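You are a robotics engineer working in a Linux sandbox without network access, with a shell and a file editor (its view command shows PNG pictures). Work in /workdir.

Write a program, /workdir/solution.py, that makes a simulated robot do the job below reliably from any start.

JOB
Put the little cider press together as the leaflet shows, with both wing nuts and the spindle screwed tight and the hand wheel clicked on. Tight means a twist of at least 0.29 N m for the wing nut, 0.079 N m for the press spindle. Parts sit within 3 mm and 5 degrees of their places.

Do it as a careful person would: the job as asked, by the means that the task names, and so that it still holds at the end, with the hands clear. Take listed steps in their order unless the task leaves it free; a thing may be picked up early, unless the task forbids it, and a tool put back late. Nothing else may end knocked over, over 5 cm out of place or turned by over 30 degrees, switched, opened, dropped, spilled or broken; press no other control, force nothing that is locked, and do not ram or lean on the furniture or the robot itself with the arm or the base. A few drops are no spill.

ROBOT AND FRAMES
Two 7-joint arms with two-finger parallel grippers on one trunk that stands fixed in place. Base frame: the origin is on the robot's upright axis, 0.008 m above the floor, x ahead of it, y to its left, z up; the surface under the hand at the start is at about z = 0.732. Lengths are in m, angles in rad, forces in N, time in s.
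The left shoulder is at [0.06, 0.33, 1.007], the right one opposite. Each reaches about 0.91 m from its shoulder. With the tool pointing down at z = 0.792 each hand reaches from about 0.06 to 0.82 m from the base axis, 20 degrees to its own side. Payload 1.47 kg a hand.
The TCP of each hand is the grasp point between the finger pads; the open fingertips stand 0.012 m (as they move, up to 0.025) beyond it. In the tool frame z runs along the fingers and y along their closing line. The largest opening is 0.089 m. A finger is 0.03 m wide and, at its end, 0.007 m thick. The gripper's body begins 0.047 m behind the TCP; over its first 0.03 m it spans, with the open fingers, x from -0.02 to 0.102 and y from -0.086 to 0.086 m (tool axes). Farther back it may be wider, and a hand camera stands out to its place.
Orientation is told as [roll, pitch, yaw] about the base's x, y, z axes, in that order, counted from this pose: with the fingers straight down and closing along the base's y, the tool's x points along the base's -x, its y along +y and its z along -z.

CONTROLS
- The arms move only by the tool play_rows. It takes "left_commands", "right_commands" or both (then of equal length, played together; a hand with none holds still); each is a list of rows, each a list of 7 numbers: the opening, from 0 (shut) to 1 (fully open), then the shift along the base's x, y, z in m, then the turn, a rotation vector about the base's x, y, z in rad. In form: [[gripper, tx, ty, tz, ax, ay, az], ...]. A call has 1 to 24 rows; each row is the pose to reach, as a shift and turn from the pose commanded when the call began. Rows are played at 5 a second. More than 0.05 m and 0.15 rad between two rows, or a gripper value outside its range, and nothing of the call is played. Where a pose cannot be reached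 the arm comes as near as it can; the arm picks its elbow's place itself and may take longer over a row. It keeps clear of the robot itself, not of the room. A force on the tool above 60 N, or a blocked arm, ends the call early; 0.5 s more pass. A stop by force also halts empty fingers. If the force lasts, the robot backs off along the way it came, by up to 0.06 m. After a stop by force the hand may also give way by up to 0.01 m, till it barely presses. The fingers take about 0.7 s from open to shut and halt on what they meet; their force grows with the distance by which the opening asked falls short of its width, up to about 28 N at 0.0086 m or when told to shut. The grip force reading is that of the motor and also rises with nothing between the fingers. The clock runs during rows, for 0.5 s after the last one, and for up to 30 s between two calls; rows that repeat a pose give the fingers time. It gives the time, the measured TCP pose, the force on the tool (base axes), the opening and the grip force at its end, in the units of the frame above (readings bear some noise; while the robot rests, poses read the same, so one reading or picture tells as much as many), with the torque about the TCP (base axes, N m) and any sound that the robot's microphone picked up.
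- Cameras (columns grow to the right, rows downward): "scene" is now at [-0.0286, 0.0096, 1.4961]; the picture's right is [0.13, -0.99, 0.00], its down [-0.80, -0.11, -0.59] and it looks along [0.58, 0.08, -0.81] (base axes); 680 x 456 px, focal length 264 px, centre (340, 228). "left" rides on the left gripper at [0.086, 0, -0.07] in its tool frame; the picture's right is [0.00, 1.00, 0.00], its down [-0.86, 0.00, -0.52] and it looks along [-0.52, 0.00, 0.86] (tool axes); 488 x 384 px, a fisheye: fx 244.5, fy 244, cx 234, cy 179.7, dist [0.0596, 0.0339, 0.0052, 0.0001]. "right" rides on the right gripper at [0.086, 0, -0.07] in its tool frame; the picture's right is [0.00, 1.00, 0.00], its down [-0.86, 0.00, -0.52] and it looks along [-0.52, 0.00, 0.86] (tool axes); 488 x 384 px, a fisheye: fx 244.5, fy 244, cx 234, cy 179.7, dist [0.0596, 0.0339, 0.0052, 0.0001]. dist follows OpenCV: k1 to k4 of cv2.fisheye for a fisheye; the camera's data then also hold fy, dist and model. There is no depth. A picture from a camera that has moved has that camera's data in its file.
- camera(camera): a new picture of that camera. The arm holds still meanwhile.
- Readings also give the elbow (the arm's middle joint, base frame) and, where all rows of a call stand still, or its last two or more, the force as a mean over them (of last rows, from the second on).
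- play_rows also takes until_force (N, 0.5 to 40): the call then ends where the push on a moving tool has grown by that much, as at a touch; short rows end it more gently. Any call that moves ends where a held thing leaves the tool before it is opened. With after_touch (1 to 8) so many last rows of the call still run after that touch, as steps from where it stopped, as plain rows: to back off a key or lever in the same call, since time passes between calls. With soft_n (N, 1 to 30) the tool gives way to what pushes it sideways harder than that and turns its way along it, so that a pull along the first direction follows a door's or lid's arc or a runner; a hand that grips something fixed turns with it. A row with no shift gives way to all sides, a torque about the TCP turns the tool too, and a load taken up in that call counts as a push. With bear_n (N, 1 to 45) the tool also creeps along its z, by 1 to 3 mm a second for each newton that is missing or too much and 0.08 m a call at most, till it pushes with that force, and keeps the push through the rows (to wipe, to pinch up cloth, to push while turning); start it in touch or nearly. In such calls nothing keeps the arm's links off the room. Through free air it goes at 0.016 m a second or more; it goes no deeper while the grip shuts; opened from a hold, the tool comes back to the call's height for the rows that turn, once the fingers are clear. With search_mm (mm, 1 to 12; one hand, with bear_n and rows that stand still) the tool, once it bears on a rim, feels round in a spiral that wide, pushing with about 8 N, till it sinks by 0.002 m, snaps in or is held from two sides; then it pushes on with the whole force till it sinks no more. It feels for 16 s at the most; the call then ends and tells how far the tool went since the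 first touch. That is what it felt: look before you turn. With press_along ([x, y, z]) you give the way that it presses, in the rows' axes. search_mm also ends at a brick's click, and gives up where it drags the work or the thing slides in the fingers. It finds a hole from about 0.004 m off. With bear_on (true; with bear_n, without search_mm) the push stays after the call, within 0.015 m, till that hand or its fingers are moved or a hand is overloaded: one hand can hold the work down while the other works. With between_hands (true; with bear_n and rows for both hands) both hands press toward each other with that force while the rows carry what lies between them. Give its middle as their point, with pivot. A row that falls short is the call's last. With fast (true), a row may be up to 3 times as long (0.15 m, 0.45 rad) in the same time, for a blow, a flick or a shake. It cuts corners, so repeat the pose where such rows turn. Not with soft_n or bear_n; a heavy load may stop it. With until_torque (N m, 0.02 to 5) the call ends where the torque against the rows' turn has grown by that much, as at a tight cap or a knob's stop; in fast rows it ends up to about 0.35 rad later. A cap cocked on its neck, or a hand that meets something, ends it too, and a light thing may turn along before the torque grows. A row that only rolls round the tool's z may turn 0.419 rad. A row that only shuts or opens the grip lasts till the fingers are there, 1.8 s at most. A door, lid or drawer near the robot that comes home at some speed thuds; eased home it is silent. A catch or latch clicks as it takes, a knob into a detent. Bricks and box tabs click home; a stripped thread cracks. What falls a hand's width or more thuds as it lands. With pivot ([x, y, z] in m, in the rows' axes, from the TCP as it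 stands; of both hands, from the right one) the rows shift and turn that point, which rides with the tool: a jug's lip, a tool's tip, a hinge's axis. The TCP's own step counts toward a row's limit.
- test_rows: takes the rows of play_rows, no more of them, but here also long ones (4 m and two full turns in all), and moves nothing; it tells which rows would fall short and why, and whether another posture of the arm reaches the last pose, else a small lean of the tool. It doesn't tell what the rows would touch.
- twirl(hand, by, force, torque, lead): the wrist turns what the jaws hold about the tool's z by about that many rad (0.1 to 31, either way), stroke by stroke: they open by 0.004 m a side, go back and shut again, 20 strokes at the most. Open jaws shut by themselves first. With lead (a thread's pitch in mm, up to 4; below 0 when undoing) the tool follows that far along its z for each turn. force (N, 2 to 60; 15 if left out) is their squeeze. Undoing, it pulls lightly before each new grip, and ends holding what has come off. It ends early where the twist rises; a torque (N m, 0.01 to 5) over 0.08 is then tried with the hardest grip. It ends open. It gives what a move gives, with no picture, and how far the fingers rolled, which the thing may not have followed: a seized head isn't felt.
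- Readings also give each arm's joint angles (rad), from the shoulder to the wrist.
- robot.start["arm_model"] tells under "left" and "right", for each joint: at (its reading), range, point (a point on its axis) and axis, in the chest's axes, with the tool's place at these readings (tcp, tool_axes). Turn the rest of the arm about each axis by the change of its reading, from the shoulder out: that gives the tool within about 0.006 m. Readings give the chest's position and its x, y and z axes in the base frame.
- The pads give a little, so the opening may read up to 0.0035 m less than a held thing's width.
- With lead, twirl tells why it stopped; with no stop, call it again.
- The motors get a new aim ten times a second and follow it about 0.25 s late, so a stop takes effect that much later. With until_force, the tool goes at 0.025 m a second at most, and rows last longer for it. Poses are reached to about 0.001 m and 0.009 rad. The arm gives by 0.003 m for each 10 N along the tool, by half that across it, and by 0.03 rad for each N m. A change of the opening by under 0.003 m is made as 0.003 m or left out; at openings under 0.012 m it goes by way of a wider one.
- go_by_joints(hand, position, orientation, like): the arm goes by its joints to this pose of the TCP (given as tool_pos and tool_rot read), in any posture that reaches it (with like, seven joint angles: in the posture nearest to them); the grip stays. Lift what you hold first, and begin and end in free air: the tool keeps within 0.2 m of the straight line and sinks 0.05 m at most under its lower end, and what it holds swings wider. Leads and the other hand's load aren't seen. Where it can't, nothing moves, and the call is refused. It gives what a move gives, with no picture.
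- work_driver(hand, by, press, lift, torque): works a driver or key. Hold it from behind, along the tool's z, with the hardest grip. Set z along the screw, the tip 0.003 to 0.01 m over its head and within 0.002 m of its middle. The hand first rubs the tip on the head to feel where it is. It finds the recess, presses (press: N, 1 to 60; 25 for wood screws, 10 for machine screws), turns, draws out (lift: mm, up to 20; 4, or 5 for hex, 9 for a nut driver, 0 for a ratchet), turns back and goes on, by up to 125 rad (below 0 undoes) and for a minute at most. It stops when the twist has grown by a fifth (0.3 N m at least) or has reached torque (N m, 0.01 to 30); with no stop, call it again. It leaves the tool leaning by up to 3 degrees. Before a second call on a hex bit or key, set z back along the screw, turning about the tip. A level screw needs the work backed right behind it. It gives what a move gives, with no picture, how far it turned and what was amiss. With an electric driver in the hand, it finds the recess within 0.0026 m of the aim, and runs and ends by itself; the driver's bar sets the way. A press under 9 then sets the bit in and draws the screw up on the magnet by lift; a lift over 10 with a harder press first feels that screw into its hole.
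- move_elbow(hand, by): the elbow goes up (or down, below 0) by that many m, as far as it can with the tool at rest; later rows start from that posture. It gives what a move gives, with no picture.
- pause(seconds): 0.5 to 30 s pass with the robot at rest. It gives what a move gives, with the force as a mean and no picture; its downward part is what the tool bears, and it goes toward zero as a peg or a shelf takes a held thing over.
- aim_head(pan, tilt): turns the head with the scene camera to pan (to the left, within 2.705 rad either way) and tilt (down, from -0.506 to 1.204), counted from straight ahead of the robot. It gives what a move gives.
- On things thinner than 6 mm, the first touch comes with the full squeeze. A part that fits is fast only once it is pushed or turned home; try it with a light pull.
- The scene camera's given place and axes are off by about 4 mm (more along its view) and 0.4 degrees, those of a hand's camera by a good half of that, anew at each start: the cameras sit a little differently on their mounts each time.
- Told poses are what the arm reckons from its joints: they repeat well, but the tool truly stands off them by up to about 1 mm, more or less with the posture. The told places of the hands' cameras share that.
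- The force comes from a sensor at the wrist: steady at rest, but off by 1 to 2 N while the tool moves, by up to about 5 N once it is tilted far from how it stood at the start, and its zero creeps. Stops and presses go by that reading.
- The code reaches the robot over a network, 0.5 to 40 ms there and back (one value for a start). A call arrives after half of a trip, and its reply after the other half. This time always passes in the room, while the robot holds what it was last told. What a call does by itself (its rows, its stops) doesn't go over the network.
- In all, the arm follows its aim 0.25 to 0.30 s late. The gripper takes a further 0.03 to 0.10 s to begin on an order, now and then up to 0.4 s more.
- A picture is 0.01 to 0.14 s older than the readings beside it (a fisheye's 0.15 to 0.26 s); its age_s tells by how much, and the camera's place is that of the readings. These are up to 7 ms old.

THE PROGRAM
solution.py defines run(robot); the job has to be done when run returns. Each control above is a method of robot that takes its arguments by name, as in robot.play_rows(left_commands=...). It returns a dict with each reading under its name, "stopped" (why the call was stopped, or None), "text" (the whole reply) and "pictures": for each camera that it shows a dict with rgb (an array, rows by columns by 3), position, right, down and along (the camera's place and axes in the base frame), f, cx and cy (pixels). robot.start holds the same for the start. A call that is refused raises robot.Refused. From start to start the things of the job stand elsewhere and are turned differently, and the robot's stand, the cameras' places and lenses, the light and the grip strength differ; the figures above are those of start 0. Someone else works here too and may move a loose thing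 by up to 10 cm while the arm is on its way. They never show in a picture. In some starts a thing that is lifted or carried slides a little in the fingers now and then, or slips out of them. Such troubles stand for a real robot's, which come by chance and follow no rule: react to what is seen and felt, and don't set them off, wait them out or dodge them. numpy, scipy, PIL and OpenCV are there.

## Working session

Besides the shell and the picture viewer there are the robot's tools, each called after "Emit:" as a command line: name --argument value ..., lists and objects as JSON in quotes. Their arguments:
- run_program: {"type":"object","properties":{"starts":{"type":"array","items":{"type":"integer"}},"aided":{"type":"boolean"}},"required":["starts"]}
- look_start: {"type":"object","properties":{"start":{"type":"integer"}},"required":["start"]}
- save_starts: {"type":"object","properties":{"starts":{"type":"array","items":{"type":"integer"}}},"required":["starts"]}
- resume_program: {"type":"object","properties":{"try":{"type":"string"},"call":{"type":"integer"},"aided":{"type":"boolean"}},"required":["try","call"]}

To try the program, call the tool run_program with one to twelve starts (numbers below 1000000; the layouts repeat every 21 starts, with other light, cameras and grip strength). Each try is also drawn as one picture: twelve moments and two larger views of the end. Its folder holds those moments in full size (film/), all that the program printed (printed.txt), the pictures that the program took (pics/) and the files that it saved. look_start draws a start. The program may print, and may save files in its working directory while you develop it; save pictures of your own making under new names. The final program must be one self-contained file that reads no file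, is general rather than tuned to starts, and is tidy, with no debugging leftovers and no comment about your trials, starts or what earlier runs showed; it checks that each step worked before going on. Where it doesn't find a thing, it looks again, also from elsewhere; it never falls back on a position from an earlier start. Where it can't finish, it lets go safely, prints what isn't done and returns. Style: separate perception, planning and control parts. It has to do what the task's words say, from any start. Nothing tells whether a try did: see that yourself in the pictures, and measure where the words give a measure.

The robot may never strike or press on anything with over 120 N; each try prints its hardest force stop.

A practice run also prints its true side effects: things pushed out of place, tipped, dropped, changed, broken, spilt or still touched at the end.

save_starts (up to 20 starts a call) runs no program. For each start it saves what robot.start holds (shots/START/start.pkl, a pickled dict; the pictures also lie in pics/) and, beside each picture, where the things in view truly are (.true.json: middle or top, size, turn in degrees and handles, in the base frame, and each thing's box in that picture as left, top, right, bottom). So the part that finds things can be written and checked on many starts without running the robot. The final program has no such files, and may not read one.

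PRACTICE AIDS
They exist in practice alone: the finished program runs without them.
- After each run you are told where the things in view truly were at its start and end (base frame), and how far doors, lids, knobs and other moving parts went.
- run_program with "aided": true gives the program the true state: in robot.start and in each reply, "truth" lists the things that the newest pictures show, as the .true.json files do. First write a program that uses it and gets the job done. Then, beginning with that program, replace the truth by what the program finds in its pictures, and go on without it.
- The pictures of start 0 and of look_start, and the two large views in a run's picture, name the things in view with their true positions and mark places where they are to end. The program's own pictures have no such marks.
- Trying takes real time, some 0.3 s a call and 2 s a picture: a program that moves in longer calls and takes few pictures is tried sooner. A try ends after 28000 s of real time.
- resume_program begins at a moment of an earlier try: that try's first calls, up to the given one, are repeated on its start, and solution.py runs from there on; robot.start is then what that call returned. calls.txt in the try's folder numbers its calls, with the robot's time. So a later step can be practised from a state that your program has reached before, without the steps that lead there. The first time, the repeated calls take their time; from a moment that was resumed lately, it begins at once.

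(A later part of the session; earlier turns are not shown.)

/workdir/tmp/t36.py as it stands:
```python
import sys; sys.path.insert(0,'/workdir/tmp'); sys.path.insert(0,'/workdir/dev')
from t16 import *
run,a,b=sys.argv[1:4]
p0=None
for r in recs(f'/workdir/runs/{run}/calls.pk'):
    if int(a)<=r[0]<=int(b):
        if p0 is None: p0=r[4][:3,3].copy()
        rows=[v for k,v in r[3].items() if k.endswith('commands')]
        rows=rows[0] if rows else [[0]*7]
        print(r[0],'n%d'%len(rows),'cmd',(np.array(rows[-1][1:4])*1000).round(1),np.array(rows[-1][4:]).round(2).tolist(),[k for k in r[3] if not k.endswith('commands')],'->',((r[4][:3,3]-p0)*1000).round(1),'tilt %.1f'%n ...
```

```bash
cd /workdir && python3 tmp/t36.py 037_start65 1345 1378 | cut -c1-230; sed -n 481,499p runs/037_start65/printed.txt | cut -c1-300
```

```text
1345 n2 cmd [-0.2 -0.7 -0. ] [-0.0, -0.0, -0.0] [] -> [0. 0. 0.] tilt 0.3 F [ 0.2  0.2 -0.1] Tz 0 w 49.9 j [0.43, -0.17, 1.22, -1.73] 
1346 n4 cmd [0. 0. 0.] [0.0, 0.0, 0.0] [] -> [1.  1.3 0.1] tilt 0.2 F [ 3.1  3.5 -0.2] Tz 0 w 28.8 j [0.43, -0.17, 1.22, -1.73] 
1347 n22 cmd [ 0.  0. -1.] [-0.0, -0.0, -3.14] ['until_torque'] -> [ 1.1  1.1 -0.9] tilt 0.3 F [ 3.9  3.4 -0.1] Tz 1 w 28.8 j [0.04, -0.01, 1.2, 1.3] 
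1348 n4 cmd [0. 0. 0.] [0.0, 0.0, 0.0] [] -> [ 1.1  1.2 -0.9] tilt 0.3 F [0.3 0.2 0. ] Tz 1 w 49.6 j [0.04, -0.01, 1.2, 1.3] 
1349 n12 cmd [-1.2 -1.   0.9] [0.0, -0.01, 3.14] ['fast'] -> [-1.  -0.6 -0.6] tilt 0.0 F [ 0.3  0.1 -0.1] Tz 0 w 49.6 j [0.45, -0.16, 1.21, -1.74] 
1350 n4 cmd [0. 0. 0.] [0.0, 0.0, 0.0] [] -> [-0.5  2.1 -0.2] tilt 0.4 F [ 5.6  6.9 -0.1] Tz 1 w 28.8 j [0.45, -0.16, 1.2, -1.74] 
1351 n22 cmd [ 0.  0. -1.] [0.0, -0.0, -3.14] ['until_torque'] -> [ 2.2  0.2 -1.1] tilt 0.6 F [11.2  6.9 -0.3] Tz -3 w 28.8 j [0.06, -0.03, 1.2, 1.32] 
1352 n4 cmd [0. 0. 0.] [0.0, 0.0, 0.0] [] -> [ 2.3  0.2 -1.1] tilt 0.6 F [ 0.3  0.2 -0.3] Tz 0 w 49.6 j [0.06, -0.03, 1.2, 1.32] 
1353 n12 cmd [-2.4 -0.   1.1] [-0.01, 0.01, 3.14] ['fast'] -> [-3.9 -1.   0.1] tilt 0.5 F [ 0.4  0.3 -0.2] Tz 1 w 49.6 j [0.47, -0.18, 1.21, -1.73] 
1354 n4 cmd [0. 0. 0.] [0.0, 0.0, 0.0] [] -> [-1.6  2.7  0.1] tilt 0.7 F [8.2 8.2 0. ] Tz 4 w 28.8 j [0.47, -0.18, 1.2, -1.72] 
1355 n22 cmd [ 0.  0. -1.] [-0.0, -0.0, -3.14] ['until_torque'] -> [ 1.9 -0.1 -0.7] tilt 0.5 F [14.3  7.8 -0.3] Tz -2 w 28.8 j [0.08, -0.03, 1.2, 1.33] 
1356 n4 cmd [0. 0. 0.] [0.0, 0.0, 0.0] [] -> [ 1.3  0.2 -0.8] tilt 0.4 F [ 0.3  0.2 -0.1] Tz 0 w 49.6 j [0.08, -0.04, 1.2, 1.33] 
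1357 n12 cmd [-1.4 -0.   0.8] [-0.01, 0.0, 3.14] ['fast'] -> [-5.1 -0.9 -0.2] tilt 0.9 F [ 0.3  0.1 -0.1] Tz 0 w 49.6 j [0.48, -0.19, 1.2, -1.71] 
1358 n4 cmd [0. 0. 0.] [0.0, 0.0, 0.0] [] -> [-2.6  3.3  0.5] tilt 1.1 F [ 9.2  9.3 -0.1] Tz 6 w 28.8 j [0.48, -0.19, 1.2, -1.71] 
1359 n22 cmd [ 0.  0. -1.] [-0.0, -0.0, -3.14] ['until_torque'] -> [-2.2  2.  -0.5] tilt 0.4 F [ 9.1  7.8 -0.2] Tz -2 w 28.8 j [0.09, -0.02, 1.2, 1.32] 
1360 n4 cmd [0. 0. 0.] [0.0, 0.0, 0.0] [] -> [-2.1  2.1 -0.5] tilt 0.4 F [ 0.2  0.2 -0.2] Tz 0 w 49.6 j [0.09, -0.02, 1.2, 1.32] 
1361 n12 cmd [ 2.  -1.9  0.5] [0.01, -0.01, 3.14] ['fast'] -> [-3.  -2.4 -0.4] tilt 0.4 F [ 0.1  0.1 -0.1] Tz 0 w 49.6 j [0.49, -0.18, 1.21, -1.72] 
1362 n4 cmd [0. 0. 0.] [0.0, 0.0, 0.0] [] -> [-1.1  0.8  0.1] tilt 0.7 F [ 7.6  7.9 -0.2] Tz -5 w 28.3 j [0.49, -0.18, 1.2, -1.72] 
1363 n22 cmd [ 0.  0. -1.] [-0.0, -0.0, -3.14] ['until_torque'] -> [-8.7  6.8 -1.1] tilt 0.9 F [-2.9 13.8 -0.3] Tz 5 w 28.3 j [0.11, -0.02, 1.2, 1.31] 
1364 n4 cmd [0. 0. 0.] [0.0, 0.0, 0.0] [] -> [-8.7  6.8 -1.1] tilt 0.9 F [ 0.1  0.1 -0.3] Tz 0 w 49.6 j [0.11, -0.02, 1.21, 1.32] 
1365 n12 cmd [ 8.6 -6.6  1.1] [0.02, -0.01, 3.14] ['fast'] -> [ 5.3 -9.  -1.1] tilt 0.7 F [ 0.3  0.3 -0.2] Tz 0 w 49.6 j [0.5, -0.17, 1.22, -1.74] 
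1366 n4 cmd [0. 0. 0.] [0.0, 0.0, 0.0] [] -> [ 7.6 -5.9 -0.4] tilt 0.8 F [ 7.   8.2 -0.2] Tz -14 w 28.8 j [0.5, -0.18, 1.2, -1.74] 
1367 n22 cmd [ 0.  0. -1.] [-0.0, -0.0, -3.14] ['until_torque'] -> [ 3.2 -9.6 -0.8] tilt 0.7 F [-2.5 -1.5  1.1] Tz 7 w 28.8 j [0.45, -0.15, 1.19, -1.36] stop
1368 n3 cmd [0. 0. 0.] [-0.0, 0.0, -0.02] [] -> [ 2.9 -9.8 -0.8] tilt 0.7 F [-1.  -0.5 -0.2] Tz 3 w 28.8 j [0.44, -0.15, 1.19, -1.34] 
1369 n3 cmd [0. 0. 0.] [-0.0, -0.0, -0.02] [] -> [  2.5 -10.   -0.8] tilt 0.7 F [-3.4 -1.7  0.3] Tz 8 w 28.8 j [0.44, -0.15, 1.19, -1.32] 
1370 n3 cmd [0. 0. 0.] [-0.0, -0.0, -0.02] [] -> [  2.2 -10.1  -0.8] tilt 0.7 F [-4.4 -3.7  0.8] Tz 10 w 28.8 j [0.44, -0.14, 1.19, -1.29] 
1371 n3 cmd [0. 0. 0.] [0.0, -0.0, -0.02] [] -> [  1.7 -10.2  -0.9] tilt 0.7 F [-3.9 -3.4  0.7] Tz 10 w 28.8 j [0.43, -0.14, 1.19, -1.27] 
1372 n3 cmd [0. 0. 0.] [-0.0, 0.0, -0.02] [] -> [  1.4 -10.4  -0.9] tilt 0.6 F [-6.3 -5.1  1.6] Tz 13 w 28.8 j [0.43, -0.14, 1.19, -1.25] 
1373 n3 cmd [0. 0. 0.] [0.0, -0.0, -0.02] [] -> [  1.2 -10.5  -0.7] tilt 0.5 F [-8.7 -6.5  3.1] Tz 17 w 28.8 j [0.43, -0.14, 1.19, -1.23] 
1374 n3 cmd [0. 0. 0.] [-0.0, -0.0, -0.02] [] -> [  0.9 -10.6  -0.7] tilt 0.4 F [-5.  -3.4 -0.1] Tz 12 w 28.8 j [0.42, -0.14, 1.19, -1.2] 
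1375 n3 cmd [0. 0. 0.] [0.0, -0.0, -0.02] [] -> [  0.3 -10.9  -0.7] tilt 0.4 F [-8.2 -5.1  1.9] Tz 15 w 28.8 j [0.42, -0.14, 1.19, -1.18] 
1376 n3 cmd [0. 0. 0.] [0.0, 0.0, -0.02] [] -> [  0.  -11.1  -0.8] tilt 0.5 F [-8.3 -5.1  1.6] Tz 15 w 28.8 j [0.42, -0.14, 1.19, -1.16] 
1377 n3 cmd [0. 0. 0.] [-0.0, 0.0, -0.02] [] -> [  0.1 -10.9  -0.8] tilt 0.4 F [-8.8 -6.4  2.2] Tz 18 w 28.8 j [0.42, -0.14, 1.19, -1.13] 
1378 n3 cmd [0. 0. 0.] [-0.0, 0.0, -0.02] [] -> [ -0.3 -11.   -0.7] tilt 0.3 F [-10.3  -7.1   2.3] Tz 19 w 28.8 j [0.41, -0.14, 1.19, -1.11] 
== #1339 screwing the spindle tight t=2678 real=2782
   fit_press  v1342r sup 0.53 n 1151 at [509.   20.7 741.1] d [-0.4 -0.6  0.2] [ 0.   0.  -0.2]
   fit_press  v1342r sup 0.53 n 1149 at [509.   20.7 741.3] d [-0.5 -0.6 -0.8] [ 0.   0.  -0.1]
   fit_screw  v1342r sup 0.54 n 148 at [509.8  21.6 948.4] d [0.8 0.9 8. ] [-0.2  0.1 -0. ]
   #1344 lower 4N left 0.0 dxy [0.2 0.7] F [ 0.3  0.4 -0.2]
   twists  S1 S-3 S-2 S-2 S5 S7 3 8 10 10 13 17 12 15 15 18 19 21 24 27 27 tilt 0.7
   fit_press  v1387r v1389r sup 0.45 n 2547 at [503.7  23.6 740.3] d [-5.2  2.9 -1.1] [0.  0.  3.1]
   fit_press  v1387r v1389r sup 0.45 n 2547 at [503.7  23.5 740.4] d [-5.3  2.9 -1.7] [0. 0. 3.]
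   fit_screw  v1387r v1389r sup 0.50 n 240 at [504.4  24.3 945.5] d [0.7 0.7 6.1] [-0.2  0.8 -0. ]
Trouble: the spindle is tight but not down on the beam.
== #1389 screwing the spindle tight t=2790 real=3014
   fit_press  v1391r sup 0.52 n 1145 at [503.8  23.2 741. ] d [ 0.1 -0.4  0.5] [0.  0.  0.1]
   fit_press  v1391r sup 0.51 n 1145 at [503.7  23.1 741.5] d [-0.  -0.4 -0.7] [0.  0.  0.2]
   fit_screw  v1391r sup 0.51 n 147 at [504.1  24.3 946.3] d [0.4 1.2 5.8] [-0.5 -0.  -0. ]
   #1393 lower 4N left -0.1 dxy [0.3 0.2] F [ 0.3  0.4 -0.2]
   twists  S1 S2 S1 S-1 S1 S-1 S5 S1 2 4 5 5 4 5 6 6 5 5 4 5 6 7 5 5 8 5 6 7 7 6 6 7 9 6 9 9 9 8 10 7 6 7 6 8 9 8 9 8 S-6 8 7 9 10 9 10 10 12 66 tilt 0.1
   fit_press  v1481r v1483r sup 0.48 n 2572 at [500.4  24.  740. ] d [-3.3  0.9 -1.4] [0.  0.  1.5]
   fit_press  v1481r v1483r sup 0.48 n 2571 at [500.4  24.  740.3] d [-3.3  0.9 -1.9] [0.  0.  1.5]
   fit_screw  v1481r v1483r sup 0.58 n 246 at [501.   24.7 938.7] d [ 0.5  0.7 -0.6] [ 0.2 -0.2 -0. ]
```

```bash
cd /workdir && cat src/66_grasps.py
```

```text
class Grasp:
    """A way to take a part: the tool's pose, the width between the pads, and the openings before and after.

    The pads may close further than that width by its slack. A scraping grasp holds the part with the
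    very ends of the fingers, which have to touch the table for it.
    """

    def __init__(self, tool, width, opening, cost=0.0, release=None, slack=4 * MM, scraping=False):
        self.tool, self.width, self.opening, self.cost = tool, width, opening, cost
        self.release, self.slack, self.scraping = release or opening, slack, scraping


def pinch(point, yaw, lean, width, drop, offset=0.0):
    """The tool pose at which the pads close on the point, their lowest corner drop below it."""
    sin, cos = abs(math.sin(lean)), math.cos(lean)
    inset = min(0.015, 1.5 * drop / (cos + 1.5 * sin))
    depth = (drop - inset * sin) / cos
    return tool_pose(point, yaw, lean) @ shift(np.sign(lean) * (0.015 - inset) + offset, 0, depth - fingertip(width))


AROUND = np.arange(24) * PI / 12


def round_grasps(frame, height, width, drops, leans):
    return [Grasp(frame @ pinch((0, 0, height), yaw, lean, width, drop), width, width + 0.018,
                  abs(lean) + 100 * (drops[0] - drop))
            for yaw in AROUND for lean in leans for drop in drops]


def stave_grasps(frame):
    return [Grasp(frame @ pinch((0, 0, 0.092), yaw, lean, STAVE_THICKNESS, 0.014, offset), STAVE_THICKNESS, 0.024,
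                  0.8 * abs(lean) + 30 * abs(offset), release=0.016)
            for yaw in (PI / 2, -PI / 2) for lean in (-0.2, -0.1, 0, 0.1, 0.2, 0.3, 0.4)
            for offset in np.array([-12, -8, -4, -2, 0, 2, 4, 8, 12]) * MM]


def hoop_grasps(frame):
    return [Grasp(frame @ around @ pinch((0.0685, 0, 0.016), yaw, 0, 0.016, 0.008), 0.016, 0.034, release=0.026)
            for around in turns(12) for yaw in (PI / 2, -PI / 2)]


def beam_grasps(frame):
    return [Grasp(frame @ pinch((0, 0, 0.012), yaw, lean, BEAM_WIDTH, drop), BEAM_WIDTH, opening,
                  2 * abs(lean) + 100 * (0.0105 - drop) + 20 * (0.048 - opening))
            for yaw in (0, PI) for lean in (0, 0.15, 0.3) for drop in (0.0105, 0.007) for opening in (0.048, 0.038)]


LEANS = (-0.45, -0.3, -0.15, 0, 0.15, 0.3, 0.45, 0.6, 0.75, 0.9)


def lying_grasps(point, direction, width, drops, openings):
    """Grasps of a lying part, the fingers closing level and square to the direction."""
    return [Grasp(pinch(point, heading(direction) + side, lean, width, drop, offset), width, opening,
                  0.5 * abs(lean) + 100 * (drops[0] - drop) + 50 * abs(offset) + 40 * (openings[0] - opening))
            for side in (0, PI) for lean in LEANS
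            for drop in drops for opening in openings for offset in ((0, -8 * MM, 8 * MM) if lean == 0 else (0,))]


def nut_grasps(frame, shallow):
    """A nut is held by both wing tips; if one of them is down, that takes a shallow grasp."""
    dip, width = abs(frame[2, 0]) * NUT_SPAN / 2, NUT_SPAN * norm(frame[:2, 0])
    tips, across = carry(frame, (0, 0, 0.017)) - dip * Z, np.cross(frame[:3, 0], Z)
    if dip < 3 * MM:
        drops = [0.012, 0.008] if frame[2, 2] > 0.9 else [0.0078, 0.005] if shallow else [0.0078]
        return lying_grasps(tips, across, width, drops, [0.06, 0.054])
    return [Grasp(pinch(tips, heading(across) + side, 0, width, 0), width, 0.052, slack=2.5 * MM, scraping=True)
            for side in (0, PI) if shallow]


def rough_grasps(thing, risk):
    """Grasps from all sides that close on whatever lies between the pads, up to a risk that it gets away.

    That risk grows where the pads don't meet the part opposite each other, or only with their rims.
    """
    skin, middle, options = carry(thing.frame, thing.shape.skin), thing.middle, []
    first = heading(np.cross(thing.frame[:3, 2], Z) if thing.tilt > 0.3 else thing.frame[:3, 0])
    full, tip = min(middle[2] - skin[:, 2].min(), 0.016), fingertip(0.03)
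    offsets = [offset for offset in (0, -0.008, 0.008, -0.025, 0.025) if abs(offset) < 0.4 * np.ptp(skin, axis=0).max()]
    for yaw, lean, drop, offset in itertools.product(first + AROUND, LEANS, (full - MM, full / 2, full / 5), offsets):
        tool = pinch(middle - offset * bearing(yaw), yaw, lean, 0.03, drop)
        local = carry(inverse(tool), skin)
        between = local[(np.abs(local[:, 0]) < 0.014) & (local[:, 2] < tip - 2 * MM)]
        inner = between[(np.abs(between[:, 0]) < 0.009) & (between[:, 2] < tip - 4.5 * MM)]
        if len(inner) < 8:
            continue
        low, high = between[:, 1].min(), between[:, 1].max()
        one, other = between[between[:, 1] < low + MM], between[between[:, 1] > high - MM]
        width = 2 * MM * round((high - low) / (2 * MM))
        skew = np.linalg.norm(one[:, None, ::2] - other[:, ::2], axis=2).min() / max(width, MM)
        doubt = max(skew, 300 * (high - low - np.ptp(inner[:, 1])))
        if width < 0.06 and doubt < risk:
            tool = tool @ shift(0, (low + high) / 2, tip - fingertip(width))
            cost = 3 * doubt + 0.3 * abs(lean) + 100 * (full - drop) + 20 * abs(offset)
            options += [Grasp(tool, width, width + play, cost + 40 * (0.014 - play), slack=width - 3 * MM)
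                        for play in (0.014, 0.008)]
    return options


def grasps(thing, shallow=False):
    """The ways to take a part so that it sits exactly in the fingers; shallow ones are good for a short way only."""
    frame = thing.frame
    if thing.name == "plate":
        return round_grasps(frame, 0.014, 0.016, [0.007], [0, 0.25])
    if thing.name == "ram":
        return round_grasps(frame, 0.105, 0.025, [0.018], [0, 0.2, 0.4])
    if thing.name == "wheel":
        return round_grasps(frame, 0.011, 2 * WHEEL_RADIUS, [0.0095, 0.006], [0, 0.25, 0.5, 0.7])
    if thing.name == "spindle":
        return lying_grasps(carry(frame, (0, 0, 0.008)), frame[:3, 2], 0.0288, [0.0125, 0.009, 0.004], [0.046, 0.038])
    if thing.name == "nut":
        return nut_grasps(frame, shallow)
    return {"stave": stave_grasps, "hoop": hoop_grasps, "beam": beam_grasps}[thing.name](frame)


HOVER, APPROACH = 0.04, 0.012


def load_points(opening, shape=None, hold=None):
    """Points all over the hand and what it holds, in the tool frame."""
    points = hand_points(round(opening, 3))
    return points if shape is None else np.vstack([points, carry(hold, np.vstack([shape.points, *shape.hulls]))])


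def grasp_room(relief, tools, openings):
    """The gap that the hand leaves at each tool pose, with the opening that belongs to it."""
    room = np.zeros(len(tools))
    for opening in set(openings):
        chosen = np.array(openings) == opening
        room[chosen] = relief.room(np.array(tools)[chosen], load_points(opening), -0.4 * MM)
    return room


def rate(room, ease):
    """How good a tool pose is that leaves the given gap and lets the arm work with the given ease."""
    return np.where((room >= 0) & (ease > 0), 1.5 * np.sqrt(np.clip(room / 0.0075, 0, 1)) + 2 * np.minimum(ease, 0.45), -99)


class Transfer:
    """A plan to take a part with a grasp and to bring it to a place."""

    def __init__(self, thing, grasp, place, score):
        self.thing, self.grasp, self.place, self.score = thing, grasp, place, score


def rate_grasps(layout, kinematics, thing, options):
    tools = [grasp.tool for grasp in options]
    room = np.minimum(grasp_room(layout.relief(), tools, [grasp.opening for grasp in options]),
                      grasp_room(layout.relief([thing]), tools, [grasp.width for grasp in options]))
    ease = np.minimum(kinematics.ease(tools), kinematics.ease([raised(tool, HOVER + 0.02) for tool in tools]))
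    return rate(room, ease) - [grasp.cost for grasp in options]


def rate_places(relief, kinematics, tools, openings, depth):
    """Rates tool poses at which a part is let go; the camera should look down on the work."""
    tools, openings = np.array(tools), np.array(openings)
    ease, room = kinematics.ease(tools), np.full(len(tools), -1.0)
    ease[ease > 0] = np.minimum(ease[ease > 0], kinematics.ease([raised(tool, depth + 0.03) for tool in tools[ease > 0]]))
    room[ease > 0] = grasp_room(relief, tools[ease > 0], list(openings[ease > 0]))
    return rate(room, ease) + 1.5 * np.minimum(tools[:, 2, 0] - tools[:, 2, 2], 1.0)


def plan_transfer(layout, kinematics, thing, options, places, depth):
    """The best way for an arm to take the part and bring it to one of the places, lowering it by depth, or None."""
    scores = rate_grasps(layout, kinematics, thing, options)
    numbers = [i for i in np.argsort(-scores) if scores[i] > -9]
    pairs = list(itertools.product(numbers[:70], places))
    if not pairs:
        return None
    relief, to_part = layout.relief([thing]), inverse(thing.frame)
    tools = [place @ to_part @ options[i].tool for i, place in pairs]
    totals = rate_places(relief, kinematics, tools, [options[i].release for i, _ in pairs], depth)
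    totals += [scores[i] - 0.1 * norm(difference(thing.frame, place)[3:]) for i, place in pairs]
    for best in np.argsort(-totals)[:12]:
        number, place = pairs[best]
        if totals[best] < -9:
            break
        start, goal = raised(options[number].tool, HOVER), raised(tools[best], depth + APPROACH)
        points = load_points(options[number].width, thing.shape, inverse(options[number].tool) @ thing.frame)
        try:
            plan_route(kinematics, relief, start, kinematics.postures([start])[0][0, 6], goal, points)
        except Trouble:
            continue
        return Transfer(thing, options[number], place, totals[best])
    return None


def plan_turning(kinematics, home, thread):
    """The best upright tool pose for screwing a part down to its home, and its score."""
    centre = home[:3, 3] + Z * (thread.height + fingertip(0.024))
    tools = [tool_pose(centre, heading((home @ around)[:3, 0])) for around in turns(thread.count)]
    angles, ease = kinematics.postures(tools)
    scores = np.where(ease > 0, np.minimum(ease, 0.5) - 0.1 * np.abs(kinematics.roll_sense * angles[:, 6] + 1.9), -99)
    return tools[int(np.argmax(scores))], scores.max()


def plan_righting(layout, kinematics, stave):
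    """A loose grasp around a stave's top, and around the hoop if that is on, which stands the stave up; or None."""
    hooped = any(part.name == "hoop" for part in layout.mounted)
    middle, width, opening = (0.0027, 0.0175, 0.038) if hooped else (0, 0.012, 0.034)
    options = list(itertools.product((PI / 2, -PI / 2), np.arange(-0.4, 0.55, 0.05), (0, -3 * MM, 3 * MM)))
    tools = [layout.pan @ stave.seat.frame @ pinch((middle, 0, 0.094), yaw, lean, width, 0.01, offset)
             for yaw, lean, offset in options]
    scores = rate_places(layout.relief(), kinematics, tools, [opening] * len(tools), 0.01)
    best = int(np.argmax(scores - [2 * abs(lean) + 100 * abs(offset) for _, lean, offset in options]))
    return Grasp(tools[best], width, opening) if scores[best] > -9 else None


def footprint(shape, frame):
    """The convex outline of a shape from above."""
    return cv2.convexHull(carry(frame, np.vstack(shape.hulls))[:, :2].astype(np.float32))


def gap(outline, other):
    """The distance between two convex outlines; zero if they overlap."""
    if cv2.intersectConvexConvex(outline, other)[0] > 0:
        return 0.0
    return min(abs(cv2.pointPolygonTest(a, tuple(map(float, corner)), True))
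               for a, b in ((outline, other), (other, outline)) for corner in b[:, 0])


def neighbours(layout, thing):
    """The loose parts close to the thing, the closest first."""
    outline = footprint(thing.shape, thing.frame)
    gaps = {other: gap(outline, footprint(other.shape, other.frame))
            for other in layout.things if other.name in PARTS and other is not thing and not other.lost}
    return [other for other in sorted(gaps, key=gaps.get) if gaps[other] < 0.06]


def ways_to_move(thing):
    """Sets of grasps, each with the pose over the table in which to let the thing go; the best come first."""
    axis, tipping = thing.frame[:3, 2], thing.kind.tipping
    level = bearing(heading(axis))

    def resting(direction):
        frame = aligned(pose(axes=thing.frame[:3, :3]), direction)
        return raised(frame, -lowest(frame, thing.shape.skin))

    rests = [resting(Z + math.tan(share * tipping) * level) for share in (0, 0.4, 0.7, 1)] if tipping else [thing.kind.rest]
    exact = grasps(thing, shallow=True)
    yield from itertools.product([exact], rests)
    yield from itertools.product([rough_grasps(thing, 0.35)], rests)
    yield from itertools.product([exact, rough_grasps(thing, 2.0)], map(resting, (level if abs(axis[2]) < 0.7 else axis * Z, axis)))


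def spare_places(layout, thing, rest, keep_clear, shoulder):
    """Free places near an arm where the part can rest in that way, clear of the given outlines as well.

    A lying part's top must not point at the shoulder, for the wrist could not turn so as to take it up again.
    """
    sign = np.sign(shoulder[1])
    outlines = [footprint(*item) for item in layout.placed([thing])] + list(keep_clear)
    spots = [shift(x, sign * y, layout.table) for x in np.arange(0.33, 0.7, 0.03) for y in np.arange(0.12, 0.56, 0.03)]
    spots.sort(key=lambda spot: norm(spot[:2, 3] - (0.47, sign * 0.33)))
    places = []
    for border, spot, around in itertools.product((0.05, 0.03, 0.012), spots, turns(8)):
        place = spot @ around @ rest
        outline = footprint(thing.shape, place)
        (near, right), (_, left) = outline[:, 0].min(0), outline[:, 0].max(0)
        if (near > 0.28 and right > -0.48 and left < 0.64 and place[:2, 2] @ unit(shoulder[:2] - spot[:2, 3]) < 0.8
                and all(gap(outline, other) > border for other in outlines)):
            places.append(place)
        if len(places) >= 24:
            break
    return places


def viewpoints(layout, kinematics, now, target, distance, count, variety=0.5):
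    """Tool poses from which the hand's camera sees the target well, each from another side."""
    sight = carry(turn(Y, -0.42), Z * distance) + (0.086, 0, -0.07)
    options = np.array([tool_pose(target, yaw, lean) @ pose(-sight - Z * extra)
                        for yaw in AROUND for lean in (0.0, 0.2, 0.4, 0.6, 0.8) for extra in (0, 0.04, 0.08, 0.14)])
    eyes = options[:, :3, :3] @ (0.086, 0, -0.07) + options[:, :3, 3] - target
    points = np.vstack([load_points(opening) for opening in (0, FULL_OPENING / 2, FULL_OPENING)])
    room = layout.relief().room(options, points, 0.025)
    scores = rate(room - 0.015, kinematics.ease(options)) + 2 * unit(eyes)[:, 2]
    scores += 0.3 * options[:, :3, 1] @ now[:3, 1] - 3 * np.linalg.norm(eyes, axis=1) / distance
    chosen = []
    while len(chosen) < count and scores.max() > -50:
        best = int(np.argmax(scores))
        chosen.append(options[best])
        scores -= 1.5 * np.exp(-np.sum((unit(eyes) - unit(eyes[best])) ** 2, 1) / 0.45 ** 2)
        scores -= variety * np.exp(-np.sum((options[:, :3, 1] - options[best, :3, 1]) ** 2, 1))
    return chosen


def search_points(layout, last):
    """Where to look for a part that was last at a point: on whatever stands there, and then farther and farther off."""
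    low = layout.table + 0.03
    top = layout.relief().heights(last + [0.02 * bearing(angle) for angle in AROUND]).max()
    grid = [np.array([x, y, low]) for x in (0.34, 0.56, 0.78) for y in (-0.44, -0.2, 0.04, 0.28, 0.52)]
    below = [np.array([*last[:2], height]) for height in ([top, low] if low + 0.07 < top < last[2] + 0.02 else [low])]
    return below + sorted(grid, key=lambda point: norm(point - last))


def plan_pan_place(layout, shoulders):
    """Where to draw the pan so that both arms reach all of it; also its track and the parts that lie in it."""
    now, shape = layout.pan, layout.press()
    outlines = [(thing, footprint(thing.shape, thing.frame)) for thing in layout.things]
    here, best = footprint(shape, now), None
    spots = [now[:2, 3], *itertools.product(np.arange(0.44, 0.6, 0.015), np.arange(-0.075, 0.1, 0.015))]
    for spot in spots:
        place = pose((*spot, now[2, 3]), now[:3, :3])
        way = norm(place[:3, 3] - now[:3, 3])
        track = cv2.convexHull(np.vstack([here, footprint(shape, place)]))
        leaving = cv2.convexHull(np.vstack([footprint(shape, moved(now, (place - now)[:3, 3] * 0.2)), footprint(shape, place)]))
        posts = carry(place, [(-POST_OFFSET, 0, 0), (POST_OFFSET, 0, 0)])[:, :2]
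        blockers = [thing for thing, outline in outlines
                    if way > 0 and gap(leaving, outline) < min(0.012, gap(here, outline) + MM)
                    or thing.name in PARTS and np.linalg.norm(posts - thing.position[:2], axis=1).min() < 0.1]
        stretch = max(norm(place[:2, 3] - shoulder[:2]) for shoulder in shoulders)
        cost = (12 * max(0.0, stretch - 0.56) + way + 0.25 * (way > 0)
                + sum(0.6 if thing.name in PARTS else 20 for thing in blockers))
        if best is None or cost < best[0]:
            best = cost, place, track, blockers
    return best[1:]


def plan_drag(layout, kinematics, place):
    """The first and last tool pose for drawing the pan by its ring with shut fingers, and a score."""
    start, end = layout.pan[:3, 3], place[:3, 3]
    ahead = unit(end - start)
    angles = list(itertools.product(AROUND, (0.0, 0.2)))
    firsts = [pinch(start + 0.02 * ahead + Z * RING_TOP, yaw, lean, 0, 0.013) for yaw, lean in angles]
    lasts = [moved(first, end - start + 0.022 * ahead) for first in firsts]
    room = np.minimum(layout.relief().room(firsts, load_points(0)), layout.relief(press=False).room(lasts, load_points(0)))
    ease = np.min([kinematics.ease(tools) for tools in (firsts, lasts, [raised(tool, 0.12) for tool in firsts])], axis=0)
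    scores = rate(room, ease) + [abs(bearing(yaw) @ ahead) - 2 * lean for yaw, lean in angles]
    for best in np.argsort(-scores)[:12]:
        if scores[best] > -9 and kinematics.follows(straight(firsts[best], lasts[best]), kinematics.postures([firsts[best]])[0][0, 6]):
            return scores[best], firsts[best], lasts[best]
    return -99, None, None
```

```bash
cd /workdir && cat src/78_lookout.py src/64_layout.py src/35_kinds.py; cat dev/ed.py
```

```text
AREA = (0.18, -0.62), (1.0, 0.8)
SURVEY = {"right": [(0.45, -0.36, 0.0), (0.68, -0.33, 0.0), (0.64, -0.1, 0.3), (0.42, -0.08, 0.3)],
          "left": [(0.45, 0.5, 0.0), (0.66, 0.36, 0.0), (0.45, 0.25, 0.0)]}


class Crew:
    """Both hands, one of them at work at a time, and the ways in which they look for things."""

    def __init__(self, robot):
        self.layout, readings = Layout(), dict(robot.start)
        self.hands = {side: Hand(robot, side, readings, self.layout) for side in ("left", "right")}
        self.working = self.hands["right"]

    def hand(self, side):
        """The hand of that side, with the other one out of its way."""
        self.hands["left" if side == "right" else "right"].park()
        self.working = self.hands[side]
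        return self.working

    def sides_for(self, position):
        return ("left", "right") if position[1] > 0 else ("right", "left")

    def look_at(self, target, distance, count):
        return self.hand(self.sides_for(target)[0]).look_at(target, distance, count)

    def overview(self):
        """Looks the whole table over; at first this also shows roughly how the cameras sit."""
        views = []
        for side, stations in SURVEY.items():
            hand, own = self.hand(side), []
            for goal in filter(hand.can_reach, (tool_pose((x, y, 1.02), PI + yaw, 0.54) for x, y, yaw in stations)):
                hand.travel(goal, FULL_OPENING)
                own.append(hand.look())
            correction = calibrate(own)[0] if own and self.layout.pan is None else np.eye(4)
            hand.correction = hand.correction @ correction
            views += [view.with_camera(view.frame @ correction) for view in own]
        return Overview(views, *AREA, 2 * MM)

    def survey(self):
        """Finds everything on the table for the first time."""
        layout, overview = self.layout, self.overview()
        fit = find_pan(overview)
        if fit.support < 0.4:
            raise Trouble("the pan is not to be seen")
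        layout.pan, layout.table = fit.frame, fit.frame[2, 3]
        layout.things = [Thing(KINDS["leaflet"], find_leaflet(overview, layout.pan))]
        for name in ("rack", "board", "hoop", "ram", "plate", "beam", "wheel", "spindle", "nut", "nut"):
            frame = search(overview, KINDS[name], layout.table, layout.vacancy())[0].frame
            layout.things.append(Thing(KINDS[name], frame, RACK if name == "rack" else None))
            if name == "rack":
                layout.things += [Thing(KINDS["stave"], frame @ pocket) for pocket in POCKETS]
        for thing in layout.things[1:]:
            thing.colour = colour_of(best_views(overview.views, thing.middle)[0], thing.shape, thing.frame)

    def take_stock(self):
        """Looks the table over again and follows whatever has moved."""
        layout, overview = self.layout, self.overview()
        layout.pan = find_press(overview, layout.press(), layout.pan).frame
        for thing in layout.things:
            if thing.name in PARTS + ("board",) and not thing.lost:
                views, shape = best_views(overview.views, thing.position), thing.shape.amid(thing.frame, layout.around(thing))
                if fit_resting(views, thing.kind, thing.frame, shape=shape).support < 0.28:
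                    thing.frame = search(overview, thing.kind, layout.table, layout.vacancy([thing]))[0].frame
                    thing.doubtful = True

    def examine(self, thing, point):
        """Looks from close by whether a missing part lies at the point in any way; returns the best fit there."""
        views = self.look_at(point, thing.kind.distance, 3)
        frame, score = self.layout.hunt(views, thing, point, 0.03)[0]
        fit = self.layout.fit_loose(views, thing, frame)
        fit.score = min(score, 1.3 * fit.support) - 0.06 * sum(norm(point - find) < 0.03 for find in thing.finds)
        return fit

    def search_for(self, thing):
        """Searches around a part's last place and then all over the table, the longer the less choosy."""
        examined, best = [], Fit(thing.frame, 0.0, 0)
        for number, centre in enumerate(search_points(self.layout, thing.middle)):
            with contextlib.suppress(Shortfall):
                for frame, score in self.layout.hunt(self.look_at(centre, 0.28, 3), thing, centre, 0.18):
                    middle = carry(frame, thing.shape.middle)
                    if score > max(0.2, 0.7 * best.score) and all(norm(middle - other) > 0.04 for other in examined):
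                        examined.append(middle)
                        best = max(best, self.examine(thing, middle), key=lambda fit: fit.score)
                    if best.score > 0.48 - 0.016 * number:
                        thing.finds.append(carry(best.frame, thing.shape.middle))
                        return best.frame
        thing.finds.clear()
        raise Trouble(f"the {thing.name} is not to be found")

    def locate(self, thing):
        """Makes sure of where a part is."""
        if thing.doubtful and not thing.lost:
            fit = self.layout.fit_loose(self.look_at(thing.middle, thing.kind.distance, 2), thing, thing.frame)
            if fit.support >= 0.3:
                thing.seen_at(fit.frame)
        if thing.doubtful or thing.lost:
            thing.lost = True
            thing.seen_at(self.search_for(thing))

    def gauge(self):
        """Finds exactly how both cameras sit and where the bare pan stands."""
        layout = self.layout
        for side in ("right", "left"):
            hand = self.hand(side)
            views = hand.look_at(layout.pan[:3, 3] + Z * RING_TOP, 0.25, 4, 3)
            rough = fit_pose(views, PAN, layout.pan, [8 * MM, 8 * MM, MM, 0, 0, 0.06], (14, 10, 6, 4, 3)).frame
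            correction = calibrate(views, rough)[0]
            views = [view.with_camera(view.frame @ correction) for view in views]
            fit = fit_pose(views, PAN, rough, [2 * MM, 2 * MM, 2 * MM, 0, 0, 0.02], (4, 3, 2, 1.5))
            if fit.support < 0.45:
                raise Surprise("the pan is not where it should be")
            hand.correction = hand.correction @ correction
            layout.pan, layout.table = fit.frame, fit.frame[2, 3]


class Layout:
    """What is known of the table: the pan, the parts mounted on it, and everything else."""

    def __init__(self):
        self.table = 0.742
        self.pan = None
        self.mounted = []
        self.things = []

    def named(self, name):
        return [thing for thing in self.things if thing.name == name]

    def leaning_staves(self):
        return [part for part in self.mounted if part.name == "stave" and part.tilt > 0.038]

    def press(self, without=()):
        """The shape of the pan with all that is mounted on it."""
        shape = Shape().join(PAN)
        for part in self.mounted:
            if part not in without:
                shape.join(part.shape, part.frame, edges=part.name not in ("nut", "plate"))
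        return shape

    def follow_pan(self, views, newcomer=None):
        """Refits the pan in the pictures; a newcomer is the shape and pose of a part that hides some of it."""
        guess, shape = raised(self.pan, self.table - self.pan[2, 3]), self.press()
        if newcomer is not None:
            shape.join(newcomer[0], inverse(guess) @ newcomer[1], edges=False)
        fit = fit_press(views, shape, guess)
        if fit.support < 0.25:
            raise Surprise("the pan is not where it was")
        self.pan = fit.frame

    def follow_screw(self, views, part, foot):
        """Refits a nut or the spindle over its foot on the beam, and the pan, which may have turned along with it."""
        shape = self.press()
        if fit_press(views, shape, self.pan).support < 0.35:
            self.pan = best_of(fit_press(views, shape, self.pan @ foot @ turn(Z, -angle) @ inverse(foot))
                               for angle in np.arange(0, 0.4, 0.03)).frame
        self.follow_pan(views)
        fit = fit_screw(views, part.shape, self.pan @ foot)
        if fit.support < 0.3:
            raise Surprise(f"the {part.name} is not where it was")
        part.frame = inverse(self.pan) @ fit.frame

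    def follow_staves(self, views):
        """Finds how each mounted stave leans, if the pictures show it."""
        for stave in self.mounted:
            if stave.name == "stave":
                fit = self.fit_in_seat(views, stave, self.pan @ stave.seat.frame)
                if fit.support > 0.3 and fit.count > 50:
                    self.note_mounted(stave, fit.frame)

    def fit_in_seat(self, views, part, home, *others):
        surroundings = Shape().join(self.press([part]), self.pan, edges=False)
        return fit_seated(views, part.shape, home, surroundings, [*others, *(home @ way for way in part.seat.faults)])

    def note_mounted(self, part, frame):
        """Notes a part as standing in its seat; its height there is better known than pictures tell it."""
        frame = inverse(self.pan) @ (frame if part.name == "stave" else aligned(frame, Z))
        part.frame = raised(frame, part.seat.frame[2, 3] - frame[2, 3])
        if part in self.things:
            self.things.remove(part)
            self.mounted.append(part)

    def placed(self, without=(), press=True):
        placed = [(thing.shape, thing.frame) for thing in self.things if thing not in without and not thing.lost]
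        if press and self.pan is not None:
            placed.append((self.press(), self.pan))
        return placed

    def relief(self, without=(), press=True):
        """The height map; while the pan is not found, anything as high as its posts may stand anywhere."""
        return Relief(self.table + (POST_TOP if self.pan is None else 0), self.placed(without, press))

    def around(self, thing, point=None):
        """The thing's neighbours, or those it would have at a point, as a shape that may hide a part of it."""
        shape, point = Shape(), thing.position if point is None else point
        for other, frame in self.placed([thing]):
            if norm(frame[:2, 3] - point[:2]) < 0.2:
                shape.join(other, frame, edges=False)
        return shape

    def fit_loose(self, views, thing, guess):
        return fit_closely(views, thing.kind, guess, self.table, self.around(thing, guess[:3, 3]))

    def hunt(self, views, thing, centre, radius):
        """The likeliest poses of a missing part around a point, with their scores; nothing stays on the leaflet."""
        known, fellows = Shape(), Shape()
        for shape, frame in self.placed([thing], press=False) + [(PAN, self.pan)] + [
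                (part.shape, self.pan @ part.frame) for part in self.mounted]:
            known.join(shape, frame)
            if shape is thing.shape:
                fellows.join(shape, frame)
        barred = [(leaflet.shape, raised(leaflet.frame, 1.0)) for leaflet in self.named("leaflet")]
        return Hunt(views, thing, known, fellows, Relief(self.table, self.placed([thing]) + barred)).run(centre, radius)

    def vacancy(self, without=()):
        """A test whether a thing's middle can be at a point, clear of all that is known and higher than the board."""
        relief = self.relief(without)
        small = [thing.middle for thing in self.things if thing.kind.tint and thing not in without and not thing.lost]
        return lambda point: (relief.room([shift(*point[:2], self.table + 0.012)], np.zeros((1, 3)))[0] >= 0
                              and all(norm(point[:2] - middle[:2]) > 0.015 for middle in small))


class Kind:
    """One sort of thing as it rests on a level surface.

    rest is its pose over that surface, and levels are the heights of the edges that mark it from
    above. These look the same after a turn by period (0 if it is round), and twins are the changes
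    of pose that they hardly tell apart. A small part may also lie on the board or, with one of its
    slants, against it; its tint weighs red, green and blue so that it stands out against wood.
    After a fall the thing may also lie on its other faces. Let go at a tilt of up to tipping, it
    comes to stand upright. It is best looked at from its distance.
    """

    def __init__(self, name, shape, levels, period, rest=SAME, tint=None, twins=(SAME,), slants=(SAME,), faces=(),
                 tipping=0.0):
        self.name, self.shape, self.levels, self.period, self.rest = name, shape, levels, period, rest
        self.tint, self.twins, self.slants, self.faces, self.tipping = tint, twins, slants, faces, tipping
        self.distance = 0.19 if tint else 0.26


def turns(count, period=2 * PI):
    return [turn(Z, period * i / count) for i in range(count)]


END_OVER_END = shift(z=STAVE_LENGTH) @ turn(Y, PI)
LYING = turn(Y, PI / 2) @ turn(Z, PI / 2)
STEEL, BRASS = (-1.0, 0.0, 1.0), (-0.4, 1.4, -1.0)
KINDS = {kind.name: kind for kind in [
    Kind("pan", PAN, [RING_TOP], PI / 6, twins=turns(6, PI)),
    Kind("leaflet", LEAFLET, [0.004], 2 * PI),
    Kind("rack", FULL_RACK, [0.03, 0.11], PI),
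    Kind("board", BOARD, [BOARD_HEIGHT, BLOCK_TOP], 2 * PI),
    Kind("stave", STAVE, [STAVE_LENGTH], PI, faces=[turn(Y, PI / 2), LYING]),
    Kind("hoop", HOOP, [HOOP_HEIGHT], 0, tipping=1.0),
    Kind("ram", RAM, [0.02, RAM_HEIGHT], 0, faces=[turn(Y, 1.7)], tipping=0.7),
    Kind("plate", PLATE, [0.005, PLATE_HEIGHT], 0, tipping=1.0),
    Kind("beam", BEAM, [BEAM_HEIGHT], PI, faces=[turn(X, PI / 2)], tipping=0.92),
    Kind("wheel", WHEEL, [WHEEL_HEIGHT], 0, tint=STEEL, faces=[LYING], tipping=0.9),
    Kind("spindle", SPINDLE, [0.016], 2 * PI, shift(z=COLLAR_RADIUS) @ LYING, STEEL,
         [np.eye(4), shift(z=COLLAR_HEIGHT) @ turn(Y, PI)], [turn(X, pitch) for pitch in (-0.5, -0.25, 0, 0.25, 0.5)]),
    Kind("nut", NUT, [0.011], 2 * PI, shift(z=0.009) @ LYING, BRASS,
         slants=[turn(X, pitch) @ turn(Z, roll) for pitch in (-0.3, 0, 0.3, 0.55) for roll in (-0.3, 0, 0.3)],
         faces=[SAME, LYING @ turn(X, 0.55)], tipping=0.55)]}


PARTS = ("plate", "hoop", "ram", "beam", "nut", "spindle", "wheel")
BASKET = ("stave", "hoop", "ram")


class Thing:
    """A thing at a pose. It is doubtful until it has been seen from close by, and lost if it is not there.

    Its finds are the points at which searches for it have ended.
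    """

    def __init__(self, kind, frame, shape=None):
        self.kind, self.frame, self.shape = kind, frame, shape or kind.shape
        self.doubtful, self.lost = kind.name in PARTS, False
        self.seat, self.colour, self.finds = None, None, []

    @property
    def name(self):
        return self.kind.name

    @property
    def position(self):
        return self.frame[:3, 3]

    @property
    def middle(self):
        return carry(self.frame, self.shape.middle)

    @property
    def tilt(self):
        return angle_between(self.frame[:3, 2], Z)

    def tip_upright(self):
        """Takes a thing that was let go at a slight tilt to have tipped upright about its lowest point."""
        if self.tilt < 1.2 * self.kind.tipping:
            foot = pose(min(carry(self.frame, self.shape.skin), key=lambda point: point[2]), self.frame[:3, :3])
            self.frame = aligned(foot, Z) @ inverse(foot) @ self.frame

    def seen_at(self, frame):
        self.frame = frame @ END_OVER_END if self.name == "stave" and frame[2, 2] < 0 else frame
        self.doubtful = self.lost = False


class Seat:
    """Where a part comes to rest on the pan, and in how many turns about its axis it may.

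    The hand guides it in by depth; if the fingers get no further, it may be let go higher by its fall.
    It counts as seated if it then seems off by no more than aside, high and tilt. Faults are changes
    of pose by which it is apt to be off. A roomy seat does not centre the part by itself.
    """

    def __init__(self, name, frame, count, depth, fall=0.0, aside=4.5 * MM, high=3.5 * MM, tilt=0.06,
                 faults=(), roomy=False):
        self.name, self.frame, self.depth, self.fall = name, frame, depth, fall
        self.aside, self.high, self.tilt, self.faults, self.roomy = aside, high, tilt, faults, roomy
        self.places = [frame @ around for around in turns(count)]


class Thread:
    """How a part is screwed home.

    It has count grips all round, for fingertips at the height above the beam. The fingers clear it at
    the opening and drive it at the gap, where it trails them by the angle lag. A twist over onset shows
    that it has run down; it is then turned on until it takes the full twist, and by spare steps more.
    """

    def __init__(self, count, height, opening, gap, lag, onset, twist, spare):
        self.count, self.height, self.opening, self.gap, self.lag = count, height, opening, gap, lag
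        self.onset, self.twist, self.spare = onset, twist, spare


BEAM_TOP = SHOULDER + BEAM_HEIGHT
LEANING = [turn(Y, lean) for lean in (-0.08, -0.04, 0.04, 0.08)]
COCKED = [shift(z=0.008) @ turn(around[:3, 0], 0.1) for around in turns(6)]
PLATE_SEAT = Seat("plate", shift(z=PAN_FLOOR + MM), 8, 0.015, aside=2.2 * MM, faults=COCKED, roomy=True)
STAVE_SEATS = [Seat("stave", SLOTS[k], 2, 0.016, aside=6 * MM, high=8 * MM, tilt=0.125, faults=LEANING)
               for k in (0, 11, 5, 6, 1, 10, 4, 7, 2, 9, 3, 8)]
HOOP_SEAT = Seat("hoop", flat(Z * 0.112, PI / 12), 12, 0.018, fall=0.006, high=4 * MM, faults=COCKED)
RAM_SEAT = Seat("ram", shift(z=0.036), 12, 0.098, aside=2.2 * MM, roomy=True)
BEAM_SEAT = Seat("beam", shift(z=SHOULDER), 2, POST_TOP - SHOULDER)
NUT_SEATS = [Seat("nut", shift(x, 0, POST_TOP - 0.006), 24, 0.006, tilt=0.125) for x in (-POST_OFFSET, POST_OFFSET)]
SPINDLE_SEAT = Seat("spindle", shift(z=BEAM_TOP + 0.009), 24, 0.022, tilt=0.125)
WHEEL_SEAT = Seat("wheel", shift(z=BEAM_TOP + COLLAR_HEIGHT), 12, 0.014)
SEATS = [PLATE_SEAT, *STAVE_SEATS, HOOP_SEAT, RAM_SEAT, BEAM_SEAT, *NUT_SEATS, SPINDLE_SEAT, WHEEL_SEAT]
THREADS = {"nut": Thread(2, 0.0155, 0.07, 0.024, 0.52, 0.15, 0.38, 5),
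           "spindle": Thread(24, 0.004, 0.05, 0.0, 0.0, 0.08, 0.21, 1)}


def sub(f,a,b,n=1):
    s=open(f).read(); assert s.count(a)>=1,(f,a); open(f,'w').write(s.replace(a,b) if n==0 else s.replace(a,b,n))
def cut(f,start,end,new=''):
    s=open(f).read(); a=s.index(start); b=s.index(end,a+1) if end else len(s); open(f,'w').write(s[:a]+new+s[b:])
```

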